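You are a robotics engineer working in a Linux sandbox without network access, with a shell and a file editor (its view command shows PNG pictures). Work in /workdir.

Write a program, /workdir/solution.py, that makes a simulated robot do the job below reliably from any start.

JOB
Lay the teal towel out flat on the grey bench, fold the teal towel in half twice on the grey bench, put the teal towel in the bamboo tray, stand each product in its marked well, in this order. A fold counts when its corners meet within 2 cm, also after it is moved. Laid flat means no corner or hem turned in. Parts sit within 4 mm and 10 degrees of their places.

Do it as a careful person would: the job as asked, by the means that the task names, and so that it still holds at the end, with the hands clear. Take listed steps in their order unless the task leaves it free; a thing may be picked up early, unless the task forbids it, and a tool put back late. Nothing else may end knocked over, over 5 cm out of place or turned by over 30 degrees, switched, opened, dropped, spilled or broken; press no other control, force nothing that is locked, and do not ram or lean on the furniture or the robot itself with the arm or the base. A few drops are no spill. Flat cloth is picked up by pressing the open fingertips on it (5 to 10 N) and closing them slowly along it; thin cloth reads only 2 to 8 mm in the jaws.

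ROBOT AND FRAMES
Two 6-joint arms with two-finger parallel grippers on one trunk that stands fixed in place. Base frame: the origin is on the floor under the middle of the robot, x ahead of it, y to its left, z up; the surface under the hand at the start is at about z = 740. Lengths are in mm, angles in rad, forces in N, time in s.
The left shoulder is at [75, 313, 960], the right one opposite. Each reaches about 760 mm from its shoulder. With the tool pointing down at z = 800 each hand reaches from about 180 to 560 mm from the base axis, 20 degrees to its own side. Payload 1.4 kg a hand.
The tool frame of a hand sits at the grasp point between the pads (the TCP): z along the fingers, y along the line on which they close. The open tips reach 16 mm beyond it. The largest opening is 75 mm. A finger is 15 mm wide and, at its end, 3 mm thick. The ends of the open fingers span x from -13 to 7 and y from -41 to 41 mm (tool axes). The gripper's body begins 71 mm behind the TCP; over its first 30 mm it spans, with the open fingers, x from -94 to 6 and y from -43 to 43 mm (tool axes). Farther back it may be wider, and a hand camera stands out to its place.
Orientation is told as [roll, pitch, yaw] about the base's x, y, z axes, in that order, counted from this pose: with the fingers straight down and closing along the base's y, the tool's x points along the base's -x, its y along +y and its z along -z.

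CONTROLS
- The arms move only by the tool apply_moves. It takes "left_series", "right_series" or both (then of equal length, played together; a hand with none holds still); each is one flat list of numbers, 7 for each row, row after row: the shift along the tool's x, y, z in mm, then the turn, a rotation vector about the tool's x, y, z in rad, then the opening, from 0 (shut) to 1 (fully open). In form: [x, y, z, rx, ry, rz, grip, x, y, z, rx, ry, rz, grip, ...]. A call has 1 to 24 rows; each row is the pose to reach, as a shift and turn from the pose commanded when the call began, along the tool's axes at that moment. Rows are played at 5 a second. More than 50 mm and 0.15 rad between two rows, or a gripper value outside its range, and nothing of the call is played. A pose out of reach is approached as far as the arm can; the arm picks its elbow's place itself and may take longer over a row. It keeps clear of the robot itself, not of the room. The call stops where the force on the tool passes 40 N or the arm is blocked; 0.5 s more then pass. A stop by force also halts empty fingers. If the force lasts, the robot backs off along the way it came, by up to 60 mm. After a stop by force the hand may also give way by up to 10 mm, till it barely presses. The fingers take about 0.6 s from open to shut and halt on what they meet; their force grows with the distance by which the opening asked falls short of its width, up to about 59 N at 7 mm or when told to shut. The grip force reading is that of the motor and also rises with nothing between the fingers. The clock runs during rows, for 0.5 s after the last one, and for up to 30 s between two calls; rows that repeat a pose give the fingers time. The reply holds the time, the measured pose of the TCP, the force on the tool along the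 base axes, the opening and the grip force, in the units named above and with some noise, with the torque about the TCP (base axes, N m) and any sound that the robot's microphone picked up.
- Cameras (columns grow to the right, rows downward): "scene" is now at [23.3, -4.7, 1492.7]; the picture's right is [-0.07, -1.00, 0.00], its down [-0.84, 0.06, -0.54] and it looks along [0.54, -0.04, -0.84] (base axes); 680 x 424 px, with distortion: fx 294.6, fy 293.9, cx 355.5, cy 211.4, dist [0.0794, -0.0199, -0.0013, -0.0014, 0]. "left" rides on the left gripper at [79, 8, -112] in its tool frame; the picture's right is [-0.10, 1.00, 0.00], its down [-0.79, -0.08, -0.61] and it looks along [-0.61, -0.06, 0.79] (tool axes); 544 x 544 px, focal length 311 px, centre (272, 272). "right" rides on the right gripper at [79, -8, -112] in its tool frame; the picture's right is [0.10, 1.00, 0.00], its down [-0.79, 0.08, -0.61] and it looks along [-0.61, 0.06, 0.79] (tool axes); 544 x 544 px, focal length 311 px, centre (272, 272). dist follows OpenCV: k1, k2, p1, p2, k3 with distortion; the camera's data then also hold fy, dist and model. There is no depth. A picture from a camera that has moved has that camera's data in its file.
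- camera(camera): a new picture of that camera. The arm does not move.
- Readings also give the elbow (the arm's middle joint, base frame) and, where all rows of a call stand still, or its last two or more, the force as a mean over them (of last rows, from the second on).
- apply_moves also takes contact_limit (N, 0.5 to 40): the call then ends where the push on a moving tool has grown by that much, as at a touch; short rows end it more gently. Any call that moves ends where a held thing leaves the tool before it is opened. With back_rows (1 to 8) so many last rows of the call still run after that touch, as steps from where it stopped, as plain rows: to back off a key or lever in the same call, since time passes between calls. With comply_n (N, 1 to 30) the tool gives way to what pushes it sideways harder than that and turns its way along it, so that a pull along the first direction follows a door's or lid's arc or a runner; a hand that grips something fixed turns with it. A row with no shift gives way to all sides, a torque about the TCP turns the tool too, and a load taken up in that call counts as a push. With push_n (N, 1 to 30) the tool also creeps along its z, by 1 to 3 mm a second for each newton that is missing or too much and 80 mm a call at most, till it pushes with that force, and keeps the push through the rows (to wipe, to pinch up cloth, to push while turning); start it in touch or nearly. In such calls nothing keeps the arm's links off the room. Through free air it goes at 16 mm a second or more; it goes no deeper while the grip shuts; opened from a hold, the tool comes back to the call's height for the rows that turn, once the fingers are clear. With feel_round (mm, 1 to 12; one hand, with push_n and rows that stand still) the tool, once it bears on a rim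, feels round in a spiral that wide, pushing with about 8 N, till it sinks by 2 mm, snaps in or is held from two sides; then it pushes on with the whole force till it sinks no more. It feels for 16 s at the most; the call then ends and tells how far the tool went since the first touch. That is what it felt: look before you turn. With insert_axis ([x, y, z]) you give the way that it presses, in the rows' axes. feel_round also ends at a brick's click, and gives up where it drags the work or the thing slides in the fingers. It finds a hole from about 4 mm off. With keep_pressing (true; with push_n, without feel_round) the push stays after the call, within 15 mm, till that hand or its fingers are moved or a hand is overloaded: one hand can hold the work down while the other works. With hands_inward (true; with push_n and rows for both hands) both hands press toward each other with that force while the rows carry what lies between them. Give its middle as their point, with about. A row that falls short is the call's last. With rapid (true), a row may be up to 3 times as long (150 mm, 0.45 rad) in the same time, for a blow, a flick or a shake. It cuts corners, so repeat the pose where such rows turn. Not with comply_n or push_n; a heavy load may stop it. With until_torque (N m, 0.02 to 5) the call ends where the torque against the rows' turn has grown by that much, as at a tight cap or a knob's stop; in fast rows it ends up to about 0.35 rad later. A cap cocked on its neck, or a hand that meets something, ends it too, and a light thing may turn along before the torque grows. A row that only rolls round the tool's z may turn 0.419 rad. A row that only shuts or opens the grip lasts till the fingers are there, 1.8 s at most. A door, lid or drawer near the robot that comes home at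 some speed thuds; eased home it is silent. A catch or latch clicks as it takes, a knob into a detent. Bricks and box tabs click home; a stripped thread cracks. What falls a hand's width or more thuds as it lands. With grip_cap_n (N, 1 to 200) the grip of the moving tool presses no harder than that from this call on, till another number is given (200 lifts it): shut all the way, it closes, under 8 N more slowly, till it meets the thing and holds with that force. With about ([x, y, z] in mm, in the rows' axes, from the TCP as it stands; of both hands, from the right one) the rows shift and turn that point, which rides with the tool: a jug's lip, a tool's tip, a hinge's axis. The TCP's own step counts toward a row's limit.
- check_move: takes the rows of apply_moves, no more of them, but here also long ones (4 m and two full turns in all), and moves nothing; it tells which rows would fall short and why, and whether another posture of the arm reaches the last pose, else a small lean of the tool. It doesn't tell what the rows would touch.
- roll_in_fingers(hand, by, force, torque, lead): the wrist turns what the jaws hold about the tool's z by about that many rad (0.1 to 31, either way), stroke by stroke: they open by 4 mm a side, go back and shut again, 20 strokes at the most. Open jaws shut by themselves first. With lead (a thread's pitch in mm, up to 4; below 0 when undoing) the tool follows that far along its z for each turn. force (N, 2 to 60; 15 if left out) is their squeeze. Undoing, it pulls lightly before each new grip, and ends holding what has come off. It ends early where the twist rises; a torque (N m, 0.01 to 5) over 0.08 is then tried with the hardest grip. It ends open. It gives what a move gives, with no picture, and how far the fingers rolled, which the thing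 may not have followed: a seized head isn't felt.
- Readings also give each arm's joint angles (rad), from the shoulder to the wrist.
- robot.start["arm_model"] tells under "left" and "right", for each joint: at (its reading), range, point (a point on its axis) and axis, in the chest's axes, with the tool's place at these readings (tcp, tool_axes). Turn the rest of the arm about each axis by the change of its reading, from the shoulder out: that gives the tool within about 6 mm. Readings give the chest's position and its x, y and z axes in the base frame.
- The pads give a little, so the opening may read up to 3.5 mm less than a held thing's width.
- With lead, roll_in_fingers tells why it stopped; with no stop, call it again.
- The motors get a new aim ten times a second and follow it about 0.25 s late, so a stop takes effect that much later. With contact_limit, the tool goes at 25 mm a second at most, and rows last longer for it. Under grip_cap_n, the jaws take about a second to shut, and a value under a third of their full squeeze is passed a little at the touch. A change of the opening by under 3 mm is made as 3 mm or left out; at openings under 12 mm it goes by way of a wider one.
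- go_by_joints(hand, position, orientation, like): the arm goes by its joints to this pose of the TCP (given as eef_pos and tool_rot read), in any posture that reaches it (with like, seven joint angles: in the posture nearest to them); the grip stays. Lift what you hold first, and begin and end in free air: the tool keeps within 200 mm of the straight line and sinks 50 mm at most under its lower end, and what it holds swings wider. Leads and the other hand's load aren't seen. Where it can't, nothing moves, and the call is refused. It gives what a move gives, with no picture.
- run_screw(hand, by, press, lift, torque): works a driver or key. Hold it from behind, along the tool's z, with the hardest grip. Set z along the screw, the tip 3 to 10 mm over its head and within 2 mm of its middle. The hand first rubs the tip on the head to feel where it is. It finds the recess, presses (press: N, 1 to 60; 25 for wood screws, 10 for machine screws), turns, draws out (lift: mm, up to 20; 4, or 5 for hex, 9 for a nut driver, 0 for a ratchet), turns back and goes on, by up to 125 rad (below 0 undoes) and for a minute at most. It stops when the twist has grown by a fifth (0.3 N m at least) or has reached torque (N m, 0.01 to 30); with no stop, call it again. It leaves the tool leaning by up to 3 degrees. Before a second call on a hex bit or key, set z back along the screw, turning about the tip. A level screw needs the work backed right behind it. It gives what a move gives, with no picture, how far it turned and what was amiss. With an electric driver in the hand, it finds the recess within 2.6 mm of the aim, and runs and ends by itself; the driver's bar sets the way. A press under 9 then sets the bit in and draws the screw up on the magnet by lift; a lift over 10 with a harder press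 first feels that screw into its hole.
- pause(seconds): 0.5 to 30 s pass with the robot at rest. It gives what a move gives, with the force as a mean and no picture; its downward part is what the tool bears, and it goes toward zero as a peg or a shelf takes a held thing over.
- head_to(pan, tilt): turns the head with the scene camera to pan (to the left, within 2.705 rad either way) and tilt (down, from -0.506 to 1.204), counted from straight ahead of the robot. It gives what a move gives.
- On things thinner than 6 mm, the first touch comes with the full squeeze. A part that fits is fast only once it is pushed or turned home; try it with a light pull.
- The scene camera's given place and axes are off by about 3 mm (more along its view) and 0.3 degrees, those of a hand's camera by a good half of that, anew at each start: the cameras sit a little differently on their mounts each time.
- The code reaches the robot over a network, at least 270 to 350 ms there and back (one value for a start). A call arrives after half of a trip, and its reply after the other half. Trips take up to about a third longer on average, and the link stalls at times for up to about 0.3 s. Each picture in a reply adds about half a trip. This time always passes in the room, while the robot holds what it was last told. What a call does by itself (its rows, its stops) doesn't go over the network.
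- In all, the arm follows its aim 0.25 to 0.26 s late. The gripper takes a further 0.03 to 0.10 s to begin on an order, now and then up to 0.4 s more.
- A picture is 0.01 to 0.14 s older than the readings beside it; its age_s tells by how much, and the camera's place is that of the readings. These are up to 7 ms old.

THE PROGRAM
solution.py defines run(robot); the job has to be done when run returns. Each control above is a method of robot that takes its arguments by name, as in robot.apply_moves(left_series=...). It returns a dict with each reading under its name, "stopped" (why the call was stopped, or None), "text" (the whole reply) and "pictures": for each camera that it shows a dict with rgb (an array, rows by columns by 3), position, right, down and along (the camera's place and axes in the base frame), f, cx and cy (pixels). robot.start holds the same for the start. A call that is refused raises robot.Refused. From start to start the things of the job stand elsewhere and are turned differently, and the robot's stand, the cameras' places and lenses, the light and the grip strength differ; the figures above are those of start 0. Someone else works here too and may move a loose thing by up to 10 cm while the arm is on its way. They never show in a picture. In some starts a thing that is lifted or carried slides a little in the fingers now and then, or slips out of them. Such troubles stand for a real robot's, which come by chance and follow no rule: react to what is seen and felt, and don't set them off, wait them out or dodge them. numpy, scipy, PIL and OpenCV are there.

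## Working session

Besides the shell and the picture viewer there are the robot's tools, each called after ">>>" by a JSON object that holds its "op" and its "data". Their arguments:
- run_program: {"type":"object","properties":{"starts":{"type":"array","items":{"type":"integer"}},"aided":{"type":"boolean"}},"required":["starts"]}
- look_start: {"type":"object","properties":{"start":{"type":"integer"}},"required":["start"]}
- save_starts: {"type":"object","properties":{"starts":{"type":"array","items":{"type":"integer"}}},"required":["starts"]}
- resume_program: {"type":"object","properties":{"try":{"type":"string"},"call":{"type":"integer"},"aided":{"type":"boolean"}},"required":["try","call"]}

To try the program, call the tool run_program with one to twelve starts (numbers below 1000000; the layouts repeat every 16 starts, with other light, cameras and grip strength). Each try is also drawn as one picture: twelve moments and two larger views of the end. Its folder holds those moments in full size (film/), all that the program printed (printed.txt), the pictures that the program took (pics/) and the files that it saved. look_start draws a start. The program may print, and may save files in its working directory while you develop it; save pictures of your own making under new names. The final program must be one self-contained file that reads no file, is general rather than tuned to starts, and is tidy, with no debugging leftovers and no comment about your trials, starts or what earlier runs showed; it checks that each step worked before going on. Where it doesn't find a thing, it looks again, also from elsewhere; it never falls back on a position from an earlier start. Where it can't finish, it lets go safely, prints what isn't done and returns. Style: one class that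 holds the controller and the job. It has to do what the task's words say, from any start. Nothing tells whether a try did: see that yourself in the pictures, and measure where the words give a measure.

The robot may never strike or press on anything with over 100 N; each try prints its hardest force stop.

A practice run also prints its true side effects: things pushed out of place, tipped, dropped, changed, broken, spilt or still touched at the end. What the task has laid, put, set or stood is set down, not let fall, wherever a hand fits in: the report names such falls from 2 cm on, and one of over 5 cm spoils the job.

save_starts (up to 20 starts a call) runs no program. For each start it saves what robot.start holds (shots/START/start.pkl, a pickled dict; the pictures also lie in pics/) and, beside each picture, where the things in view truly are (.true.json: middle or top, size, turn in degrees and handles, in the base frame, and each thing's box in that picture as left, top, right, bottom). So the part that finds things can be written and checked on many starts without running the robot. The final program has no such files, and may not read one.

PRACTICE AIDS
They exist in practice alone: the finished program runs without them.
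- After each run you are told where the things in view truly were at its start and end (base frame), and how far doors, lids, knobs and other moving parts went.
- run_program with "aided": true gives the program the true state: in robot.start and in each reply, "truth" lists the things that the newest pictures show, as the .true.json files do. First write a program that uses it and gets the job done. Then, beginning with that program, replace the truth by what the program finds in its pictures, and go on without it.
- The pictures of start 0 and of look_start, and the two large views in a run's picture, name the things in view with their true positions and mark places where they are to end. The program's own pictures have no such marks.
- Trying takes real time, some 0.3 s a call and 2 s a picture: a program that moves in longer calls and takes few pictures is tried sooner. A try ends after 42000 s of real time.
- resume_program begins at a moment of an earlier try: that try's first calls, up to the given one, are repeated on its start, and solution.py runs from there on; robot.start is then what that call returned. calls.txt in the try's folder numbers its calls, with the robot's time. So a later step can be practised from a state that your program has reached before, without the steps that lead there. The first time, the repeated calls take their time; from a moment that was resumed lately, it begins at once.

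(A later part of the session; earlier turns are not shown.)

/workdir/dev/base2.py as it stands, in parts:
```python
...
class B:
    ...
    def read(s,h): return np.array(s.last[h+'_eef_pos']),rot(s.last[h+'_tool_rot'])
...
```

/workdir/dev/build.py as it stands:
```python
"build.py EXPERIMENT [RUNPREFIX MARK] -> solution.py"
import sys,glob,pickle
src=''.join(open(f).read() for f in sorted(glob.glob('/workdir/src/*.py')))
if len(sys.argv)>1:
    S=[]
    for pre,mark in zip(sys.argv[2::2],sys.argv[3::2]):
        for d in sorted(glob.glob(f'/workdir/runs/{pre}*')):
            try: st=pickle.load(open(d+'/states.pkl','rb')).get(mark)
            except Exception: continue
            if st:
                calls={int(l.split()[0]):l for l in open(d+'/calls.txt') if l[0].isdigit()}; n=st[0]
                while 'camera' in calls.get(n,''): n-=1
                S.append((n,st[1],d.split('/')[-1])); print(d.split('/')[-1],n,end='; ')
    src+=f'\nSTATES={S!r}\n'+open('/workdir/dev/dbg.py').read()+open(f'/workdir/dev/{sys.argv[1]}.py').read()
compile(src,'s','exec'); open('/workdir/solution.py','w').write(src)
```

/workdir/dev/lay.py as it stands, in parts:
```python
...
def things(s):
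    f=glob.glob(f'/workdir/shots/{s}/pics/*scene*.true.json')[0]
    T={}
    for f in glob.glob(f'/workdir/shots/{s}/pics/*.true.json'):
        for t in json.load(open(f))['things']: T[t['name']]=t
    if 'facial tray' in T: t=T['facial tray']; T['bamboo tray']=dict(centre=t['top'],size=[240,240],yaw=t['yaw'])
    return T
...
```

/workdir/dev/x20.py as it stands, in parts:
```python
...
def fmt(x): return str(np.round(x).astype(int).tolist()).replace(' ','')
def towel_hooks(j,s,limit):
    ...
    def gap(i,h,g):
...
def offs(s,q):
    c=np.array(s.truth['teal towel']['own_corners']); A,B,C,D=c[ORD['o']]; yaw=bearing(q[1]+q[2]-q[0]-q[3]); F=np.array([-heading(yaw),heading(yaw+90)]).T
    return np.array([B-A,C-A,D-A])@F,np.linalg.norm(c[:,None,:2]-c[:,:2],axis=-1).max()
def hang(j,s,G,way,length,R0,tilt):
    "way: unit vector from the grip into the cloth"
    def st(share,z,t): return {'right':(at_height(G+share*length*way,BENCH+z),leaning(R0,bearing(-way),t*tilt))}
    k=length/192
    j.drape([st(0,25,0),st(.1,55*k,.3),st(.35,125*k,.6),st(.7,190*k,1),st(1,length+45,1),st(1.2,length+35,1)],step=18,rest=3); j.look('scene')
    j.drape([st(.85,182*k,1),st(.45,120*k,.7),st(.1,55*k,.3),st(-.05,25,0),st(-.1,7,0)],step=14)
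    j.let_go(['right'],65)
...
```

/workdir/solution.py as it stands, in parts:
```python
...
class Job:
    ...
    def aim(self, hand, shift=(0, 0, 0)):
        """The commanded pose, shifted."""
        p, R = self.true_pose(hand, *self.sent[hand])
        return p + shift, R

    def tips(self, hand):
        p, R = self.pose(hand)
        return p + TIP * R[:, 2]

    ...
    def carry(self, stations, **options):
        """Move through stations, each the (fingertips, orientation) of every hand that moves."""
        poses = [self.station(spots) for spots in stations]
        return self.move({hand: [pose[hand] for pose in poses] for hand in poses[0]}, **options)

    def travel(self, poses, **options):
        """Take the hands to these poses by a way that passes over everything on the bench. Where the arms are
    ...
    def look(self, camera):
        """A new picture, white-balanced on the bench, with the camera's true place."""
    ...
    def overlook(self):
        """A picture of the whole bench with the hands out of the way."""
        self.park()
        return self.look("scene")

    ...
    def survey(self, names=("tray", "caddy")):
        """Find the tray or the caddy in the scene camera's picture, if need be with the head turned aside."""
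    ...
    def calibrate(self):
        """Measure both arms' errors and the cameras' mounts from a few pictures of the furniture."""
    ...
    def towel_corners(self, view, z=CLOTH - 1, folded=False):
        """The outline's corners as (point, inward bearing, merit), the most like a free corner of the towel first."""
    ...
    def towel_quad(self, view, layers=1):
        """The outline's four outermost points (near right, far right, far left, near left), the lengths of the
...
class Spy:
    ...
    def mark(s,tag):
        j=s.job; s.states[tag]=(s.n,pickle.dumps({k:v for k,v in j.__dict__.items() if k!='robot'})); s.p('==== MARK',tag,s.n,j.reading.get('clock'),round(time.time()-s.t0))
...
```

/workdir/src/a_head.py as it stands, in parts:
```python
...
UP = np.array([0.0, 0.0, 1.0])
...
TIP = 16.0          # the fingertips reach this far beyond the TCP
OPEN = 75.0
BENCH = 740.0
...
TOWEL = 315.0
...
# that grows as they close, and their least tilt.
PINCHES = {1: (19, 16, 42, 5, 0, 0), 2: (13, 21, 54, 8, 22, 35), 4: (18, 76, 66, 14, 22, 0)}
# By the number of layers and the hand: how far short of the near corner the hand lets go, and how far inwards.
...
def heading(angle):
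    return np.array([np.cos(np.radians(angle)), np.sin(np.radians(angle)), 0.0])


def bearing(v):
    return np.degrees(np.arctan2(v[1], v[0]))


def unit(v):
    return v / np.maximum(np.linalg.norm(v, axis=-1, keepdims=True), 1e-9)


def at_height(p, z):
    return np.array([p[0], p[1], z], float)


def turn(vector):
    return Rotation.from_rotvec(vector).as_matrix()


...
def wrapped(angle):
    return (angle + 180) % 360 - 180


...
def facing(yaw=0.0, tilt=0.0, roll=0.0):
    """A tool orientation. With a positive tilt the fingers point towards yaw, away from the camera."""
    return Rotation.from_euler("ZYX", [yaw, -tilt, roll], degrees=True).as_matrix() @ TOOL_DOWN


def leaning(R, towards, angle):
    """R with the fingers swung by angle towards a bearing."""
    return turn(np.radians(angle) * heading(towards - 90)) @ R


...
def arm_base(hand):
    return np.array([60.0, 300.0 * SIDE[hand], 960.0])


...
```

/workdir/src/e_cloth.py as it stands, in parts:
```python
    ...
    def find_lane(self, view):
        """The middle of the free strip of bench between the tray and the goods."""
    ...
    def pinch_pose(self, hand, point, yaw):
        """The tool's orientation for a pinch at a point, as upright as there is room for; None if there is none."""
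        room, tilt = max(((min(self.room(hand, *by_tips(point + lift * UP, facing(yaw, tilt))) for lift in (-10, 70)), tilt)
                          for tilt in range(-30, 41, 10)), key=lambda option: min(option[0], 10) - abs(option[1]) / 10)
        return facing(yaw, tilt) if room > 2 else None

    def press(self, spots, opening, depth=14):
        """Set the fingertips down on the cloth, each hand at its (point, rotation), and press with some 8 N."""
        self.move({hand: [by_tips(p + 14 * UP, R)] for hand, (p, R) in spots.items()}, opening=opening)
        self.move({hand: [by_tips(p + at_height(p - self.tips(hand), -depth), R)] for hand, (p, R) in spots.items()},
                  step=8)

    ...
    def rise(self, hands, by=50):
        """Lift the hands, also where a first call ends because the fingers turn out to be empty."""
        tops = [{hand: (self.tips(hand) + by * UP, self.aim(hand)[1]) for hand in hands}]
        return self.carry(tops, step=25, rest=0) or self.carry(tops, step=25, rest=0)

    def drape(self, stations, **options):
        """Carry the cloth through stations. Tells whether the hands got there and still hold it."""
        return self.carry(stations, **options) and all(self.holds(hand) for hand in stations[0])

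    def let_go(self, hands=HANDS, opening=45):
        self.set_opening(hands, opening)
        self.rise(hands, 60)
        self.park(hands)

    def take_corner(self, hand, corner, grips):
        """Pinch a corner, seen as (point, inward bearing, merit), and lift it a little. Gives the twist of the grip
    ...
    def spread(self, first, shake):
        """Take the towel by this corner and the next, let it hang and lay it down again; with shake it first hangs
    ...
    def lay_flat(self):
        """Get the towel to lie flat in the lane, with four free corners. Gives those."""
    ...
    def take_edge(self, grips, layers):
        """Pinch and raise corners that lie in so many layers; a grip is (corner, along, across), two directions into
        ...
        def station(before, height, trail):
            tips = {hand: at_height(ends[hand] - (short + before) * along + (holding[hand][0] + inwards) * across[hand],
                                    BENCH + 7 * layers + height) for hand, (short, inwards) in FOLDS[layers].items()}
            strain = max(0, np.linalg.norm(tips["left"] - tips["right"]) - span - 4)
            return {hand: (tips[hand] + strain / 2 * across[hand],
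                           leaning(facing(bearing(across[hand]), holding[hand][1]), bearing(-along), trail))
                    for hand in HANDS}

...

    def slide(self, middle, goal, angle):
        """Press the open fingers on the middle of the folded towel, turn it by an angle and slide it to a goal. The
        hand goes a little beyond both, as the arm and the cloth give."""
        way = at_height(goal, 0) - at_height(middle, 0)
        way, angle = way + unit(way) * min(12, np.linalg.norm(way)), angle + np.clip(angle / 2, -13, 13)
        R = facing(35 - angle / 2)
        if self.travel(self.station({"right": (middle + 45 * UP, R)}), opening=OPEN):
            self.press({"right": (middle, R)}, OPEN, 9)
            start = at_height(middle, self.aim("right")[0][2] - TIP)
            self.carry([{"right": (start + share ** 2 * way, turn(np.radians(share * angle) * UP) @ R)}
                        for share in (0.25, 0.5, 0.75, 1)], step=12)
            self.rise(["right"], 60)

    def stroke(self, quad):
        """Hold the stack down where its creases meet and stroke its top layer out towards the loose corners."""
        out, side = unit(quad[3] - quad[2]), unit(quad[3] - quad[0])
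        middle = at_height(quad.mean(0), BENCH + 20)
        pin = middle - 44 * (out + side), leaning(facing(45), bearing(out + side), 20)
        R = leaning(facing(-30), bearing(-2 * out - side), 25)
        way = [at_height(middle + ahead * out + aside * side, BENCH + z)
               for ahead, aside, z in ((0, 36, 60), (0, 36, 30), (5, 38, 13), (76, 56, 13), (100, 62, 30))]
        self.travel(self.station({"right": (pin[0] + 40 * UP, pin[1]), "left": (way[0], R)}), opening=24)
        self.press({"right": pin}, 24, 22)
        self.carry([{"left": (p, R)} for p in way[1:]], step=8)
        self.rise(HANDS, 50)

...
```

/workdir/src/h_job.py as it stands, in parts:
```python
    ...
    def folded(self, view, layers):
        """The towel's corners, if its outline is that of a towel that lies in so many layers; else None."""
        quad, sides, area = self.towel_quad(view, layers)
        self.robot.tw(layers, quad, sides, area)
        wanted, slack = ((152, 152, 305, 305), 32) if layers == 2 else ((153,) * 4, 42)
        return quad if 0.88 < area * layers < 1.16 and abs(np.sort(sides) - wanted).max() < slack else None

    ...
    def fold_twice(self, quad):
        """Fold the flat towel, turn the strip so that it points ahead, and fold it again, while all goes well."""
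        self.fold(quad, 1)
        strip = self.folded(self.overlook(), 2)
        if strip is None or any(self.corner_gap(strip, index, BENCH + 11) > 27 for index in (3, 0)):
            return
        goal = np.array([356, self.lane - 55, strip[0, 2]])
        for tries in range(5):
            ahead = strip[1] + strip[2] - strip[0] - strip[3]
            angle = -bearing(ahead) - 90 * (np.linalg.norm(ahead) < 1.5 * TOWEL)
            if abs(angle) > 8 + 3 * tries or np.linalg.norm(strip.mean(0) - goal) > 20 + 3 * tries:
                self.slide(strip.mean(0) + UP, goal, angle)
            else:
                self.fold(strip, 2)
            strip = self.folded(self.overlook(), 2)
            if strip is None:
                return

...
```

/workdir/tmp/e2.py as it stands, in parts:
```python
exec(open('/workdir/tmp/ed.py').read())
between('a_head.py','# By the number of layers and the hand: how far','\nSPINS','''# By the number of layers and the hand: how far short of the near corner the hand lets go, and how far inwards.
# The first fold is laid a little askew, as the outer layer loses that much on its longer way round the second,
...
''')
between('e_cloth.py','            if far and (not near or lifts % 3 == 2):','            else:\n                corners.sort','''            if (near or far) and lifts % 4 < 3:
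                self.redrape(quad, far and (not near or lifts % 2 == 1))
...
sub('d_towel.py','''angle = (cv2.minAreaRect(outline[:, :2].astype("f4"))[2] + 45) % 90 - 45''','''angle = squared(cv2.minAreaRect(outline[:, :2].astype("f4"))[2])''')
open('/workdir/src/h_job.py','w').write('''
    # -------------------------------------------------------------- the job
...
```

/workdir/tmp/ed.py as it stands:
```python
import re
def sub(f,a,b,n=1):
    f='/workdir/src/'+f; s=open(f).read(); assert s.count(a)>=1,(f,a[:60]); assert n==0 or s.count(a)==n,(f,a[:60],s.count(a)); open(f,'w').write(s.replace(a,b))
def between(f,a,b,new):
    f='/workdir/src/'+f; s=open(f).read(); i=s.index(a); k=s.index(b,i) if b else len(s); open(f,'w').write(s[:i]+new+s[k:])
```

View /workdir/tmp/a.png

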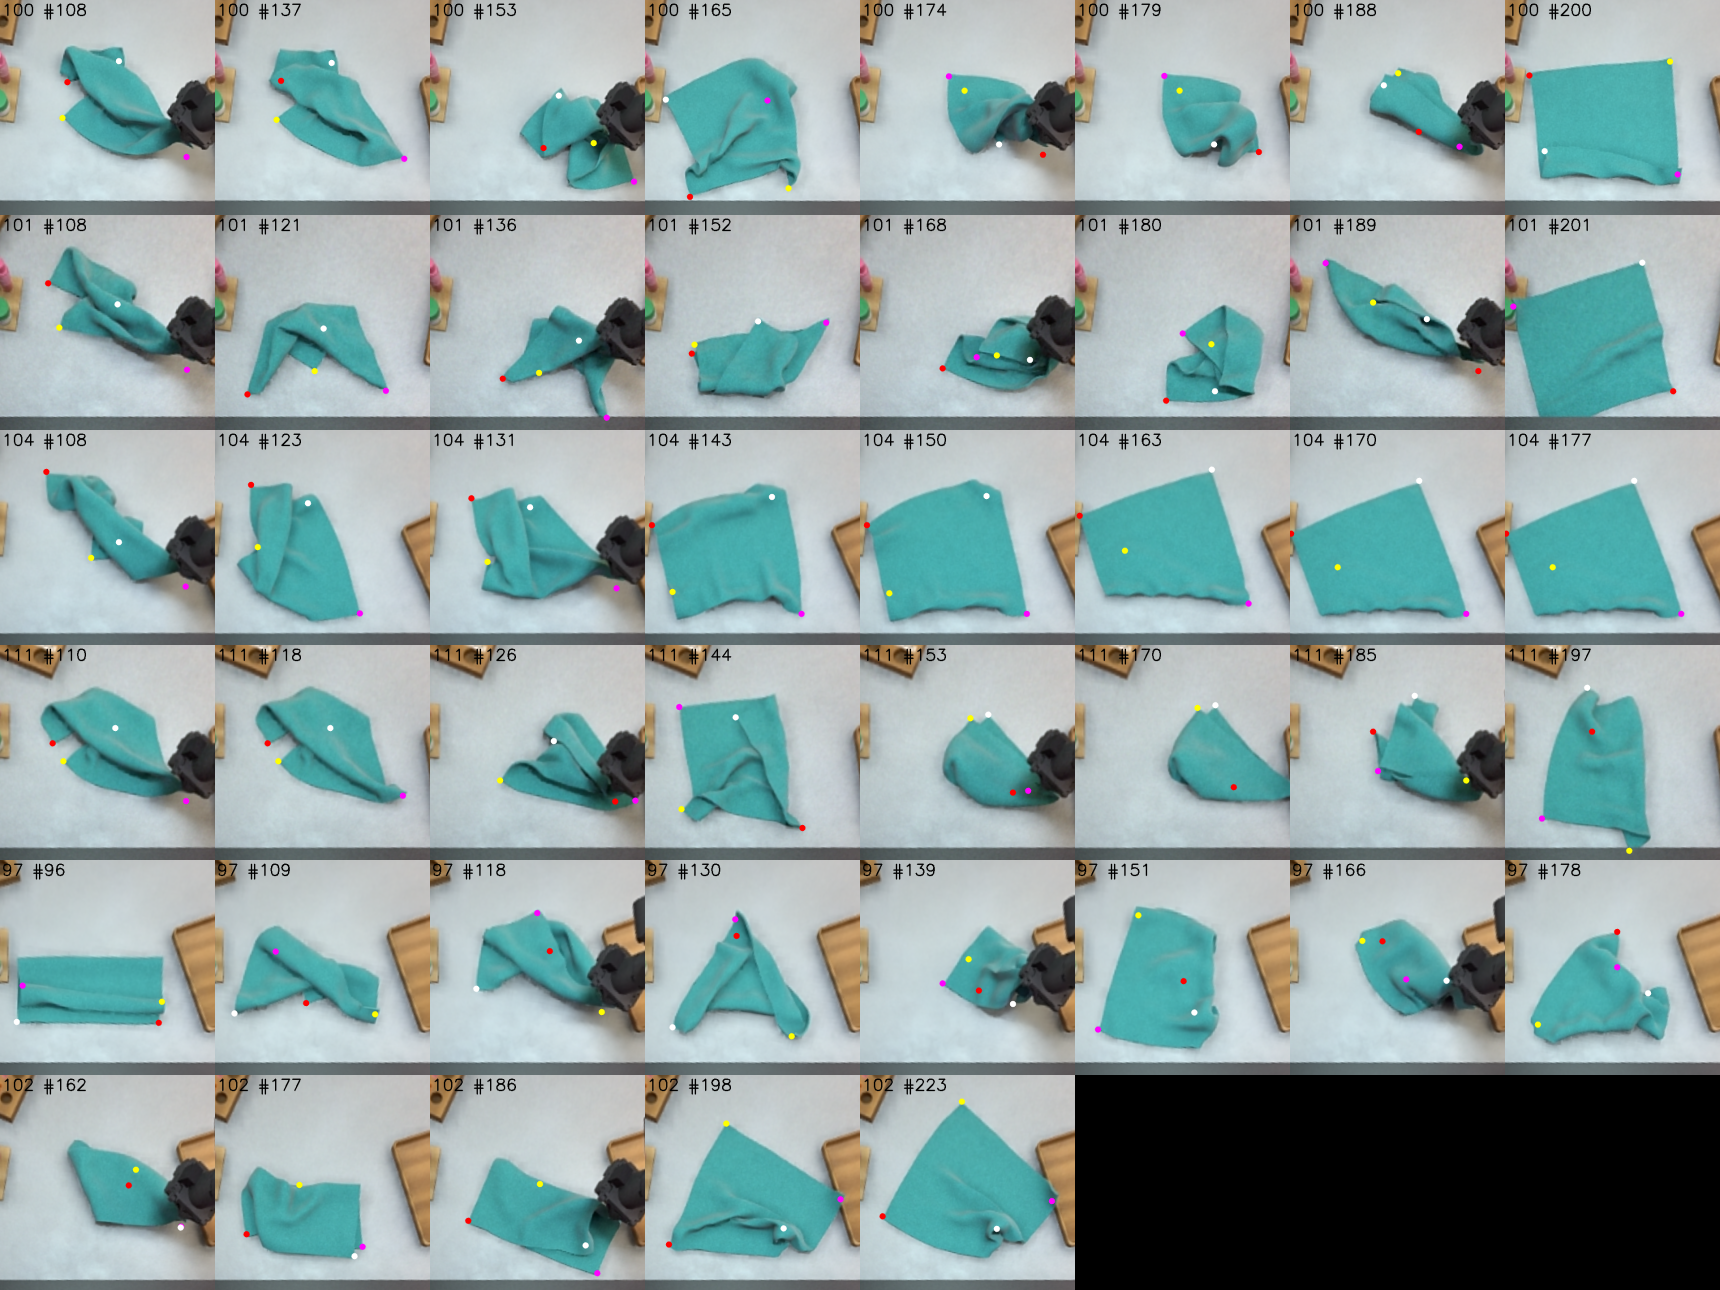

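```bash
cd /workdir && python3 - <<'E'
exec(open('/workdir/tmp/ed.py').read())
between('e_cloth.py','    def slide(self','    def stroke(self','''    def slide(self, middle, goal, angle, via=None):
        """Press the open fingers on the middle of the folded towel, turn it by an angle and slide it to a goal; it
        may do the first of the turn at another point. The hand goes a little farther, as the arm and the cloth give."""
        stops = [middle, goal] if via is None else [middle, via, via, goal]
        stops[-1] = goal + unit(goal - stops[-2]) * min(12, np.linalg.norm(goal - stops[-2]))
        angle += np.clip(angle / 2, -13, 13)
        R = facing(35 - angle / 2)
        if self.travel(self.station({"right": (middle + 45 * UP, R)}), opening=OPEN):
            self.press({"right": (middle, R)}, OPEN, 9)
            z = self.aim("right")[0][2] - TIP
            self.carry([{"right": (at_height(stop, z), turn(np.radians(share * angle) * UP) @ R)}
                        for stop, share in zip(stops[1:], (1,) if via is None else (0, 0.55, 1))], step=12)
            self.rise(["right"], 60)

''')
sub('h_job.py','''            angle = -bearing(ahead) - 90 * (np.linalg.norm(ahead) < 1.5 * TOWEL)
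''','''            crosswise = np.linalg.norm(ahead) < 1.5 * TOWEL
            angle = -bearing(ahead) - 90 * crosswise
''')
sub('h_job.py','self.slide(strip.mean(0) + UP, goal, angle)','self.slide(strip.mean(0) + UP, goal, angle, goal + (5, 68, 0) if crosswise else None)')
sub('h_job.py','goal = np.array([356, self.lane - 55, strip[0, 2]])','goal = np.array([354, self.lane - 55, strip[0, 2]])')
sub('a_head.py','2: (13, 21, 54, 8, 22, 35)','2: (13, 21, 54, 10, 20, 35)')
h=open('/workdir/dev/x20.py').read().split('def hang')[0]
open('/workdir/dev/x21.py','w').write(h+'''
VARS={'rs':('r',(4,76,44,19,20,0)),'fd':('f',(18,76,66,14,22,0)),'fs':('f',(6,76,48,18,20,0)),'top':('r',(50,76,75,0,0,0)),'rh':('r',(20,76,70,7,14,0))}
def trial(j,s,q,name):
    edge,PINCHES[4]=VARS[name]
    c,along,across=(q[0],unit(q[3]-q[0]),unit(q[1]-q[0])) if edge=='r' else (q[1],unit(q[0]-q[1]),unit(q[2]-q[1]))
    if not j.take_edge({'right':(c,along,across)},4): j.let_go(['right']); return 0
    g=j.gap('right'); j.look('right'); G=j.tips('right'); R=leaning(facing(bearing(across)),bearing(along),20)
    j.drape([{'right':(at_height(G+a*along,BENCH+z),R)} for a,z in ((10,60),(45,110),(45,110),(5,70),(-22,24))],step=12)
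    j.let_go(['right'],55); return g
def folds(j,s):
    v=j.overlook(); j.spread(sorted(j.towel_corners(v),key=lambda c:abs(wrapped(c[1]-10))/12-c[2])[0],False)
    if j.towel_quad(j.overlook())[2]<.7: return
    j.fold_twice(j.lay_flat())
    q=j.folded(j.overlook(),4)
    if q is None: return
    o,d=offs(s,q); print('f2',fmt(o),int(d),end='|')
    if d>45: return
    j.stroke(q); s.mark('f2'); names=list(VARS); k=int(j.things['caddy'][0]*100)%5; names=names[k:]+names[:k]; name=None
    for nxt in names+[None]:
        q=j.towel_quad(j.overlook(),4)[0]; o2,d=offs(s,q)
        print(*((name,g,fmt(o2-o)) if name else ('st',fmt(o2),int(d))),end='|'); o=o2
        if d>55 or not nxt: break
        goal=np.array([370,j.lane-30,BENCH+17]); a=-bearing(q[1]+q[2]-q[0]-q[3])
        if np.linalg.norm((q.mean(0)-goal)[:2])>60 or abs(a)>20:
            j.slide(at_height(q.mean(0),BENCH+17),goal,a); q=j.towel_quad(j.overlook(),4)[0]
        name=nxt; g=trial(j,s,q,name)
def hangs(j,s):
    rng=np.random.default_rng(int(j.things['caddy'][0]*100)); kinds=[(24,0,0),(28,14,45),(28,-14,-45),(24,0,180)]; done=0
    for hold in range(7):
        if done>=3: break
        cs=j.towel_corners(j.overlook()); T=np.array(s.truth['teal towel']['own_corners'])
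        cs.sort(key=lambda c:max(15,np.linalg.norm(T[:,:2]-c[0][:2],axis=1).min())-c[2]/10+rng.uniform(0,6)); c=cs[0]
        for k in rng.permutation(4):
            a,b,t=kinds[k]
            if j.pinch_pose('right',c[0]+a*heading(c[1]),c[1]-t) is not None: break
        if j.take_corner('right',(c[0],c[1],0),[(a,b,t,44),(a+7,b,t,52)]) is None: continue
        done+=1; print('h%d'%t,j.gap('right'),end=' ')
        for n in range(7):
            yaw=rng.uniform(-55,135); tilt=rng.choice([-20,0,25]); kind=rng.integers(3)
            def st(x,y,z,lean): p=np.array([x,j.lane+y,z]); return {'right':(p,leaning(facing(yaw,tilt*(lean<40)),bearing(p-arm_base('right')),lean))}
            mid=[[(440,5,940,25),(365,-80,835,10)],[(400,55,940,20),(305,-30,835,5)],[(480,-25,940,25),(420,-130,835,10)]][kind]
            p=j.tips('right'); up=[{'right':(at_height(p,900),j.aim('right')[1])},st(450,20,1040,40),st(500,80,1130,50),st(495,75,1050,42)]
            if not j.drape(up,step=40) or not j.drape([st(*m) for m in mid]+[st(300,-150,775,0)],step=30): break
            j.look('scene'); s.p('HANG',s.n,t,round(yaw),tilt,kind,j.gap('right'),n)
        j.carry([{'right':(np.array([300,j.lane-120,752]),j.aim('right')[1])}]); j.let_go(['right'])
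def main(j,s):
    towel_hooks(j,s,420)
    j.calibrate(); j.lane=j.find_lane(j.survey(['tray']))
    try: folds(j,s)
    except Exception as e: print('EXC',repr(e)[:60]); s.p(traceback.format_exc())
    s.mark('hangs'); hangs(j,s)
''')
E
python3 dev/build.py x21 && grep -c "via" solution.py
```

```text
3
```

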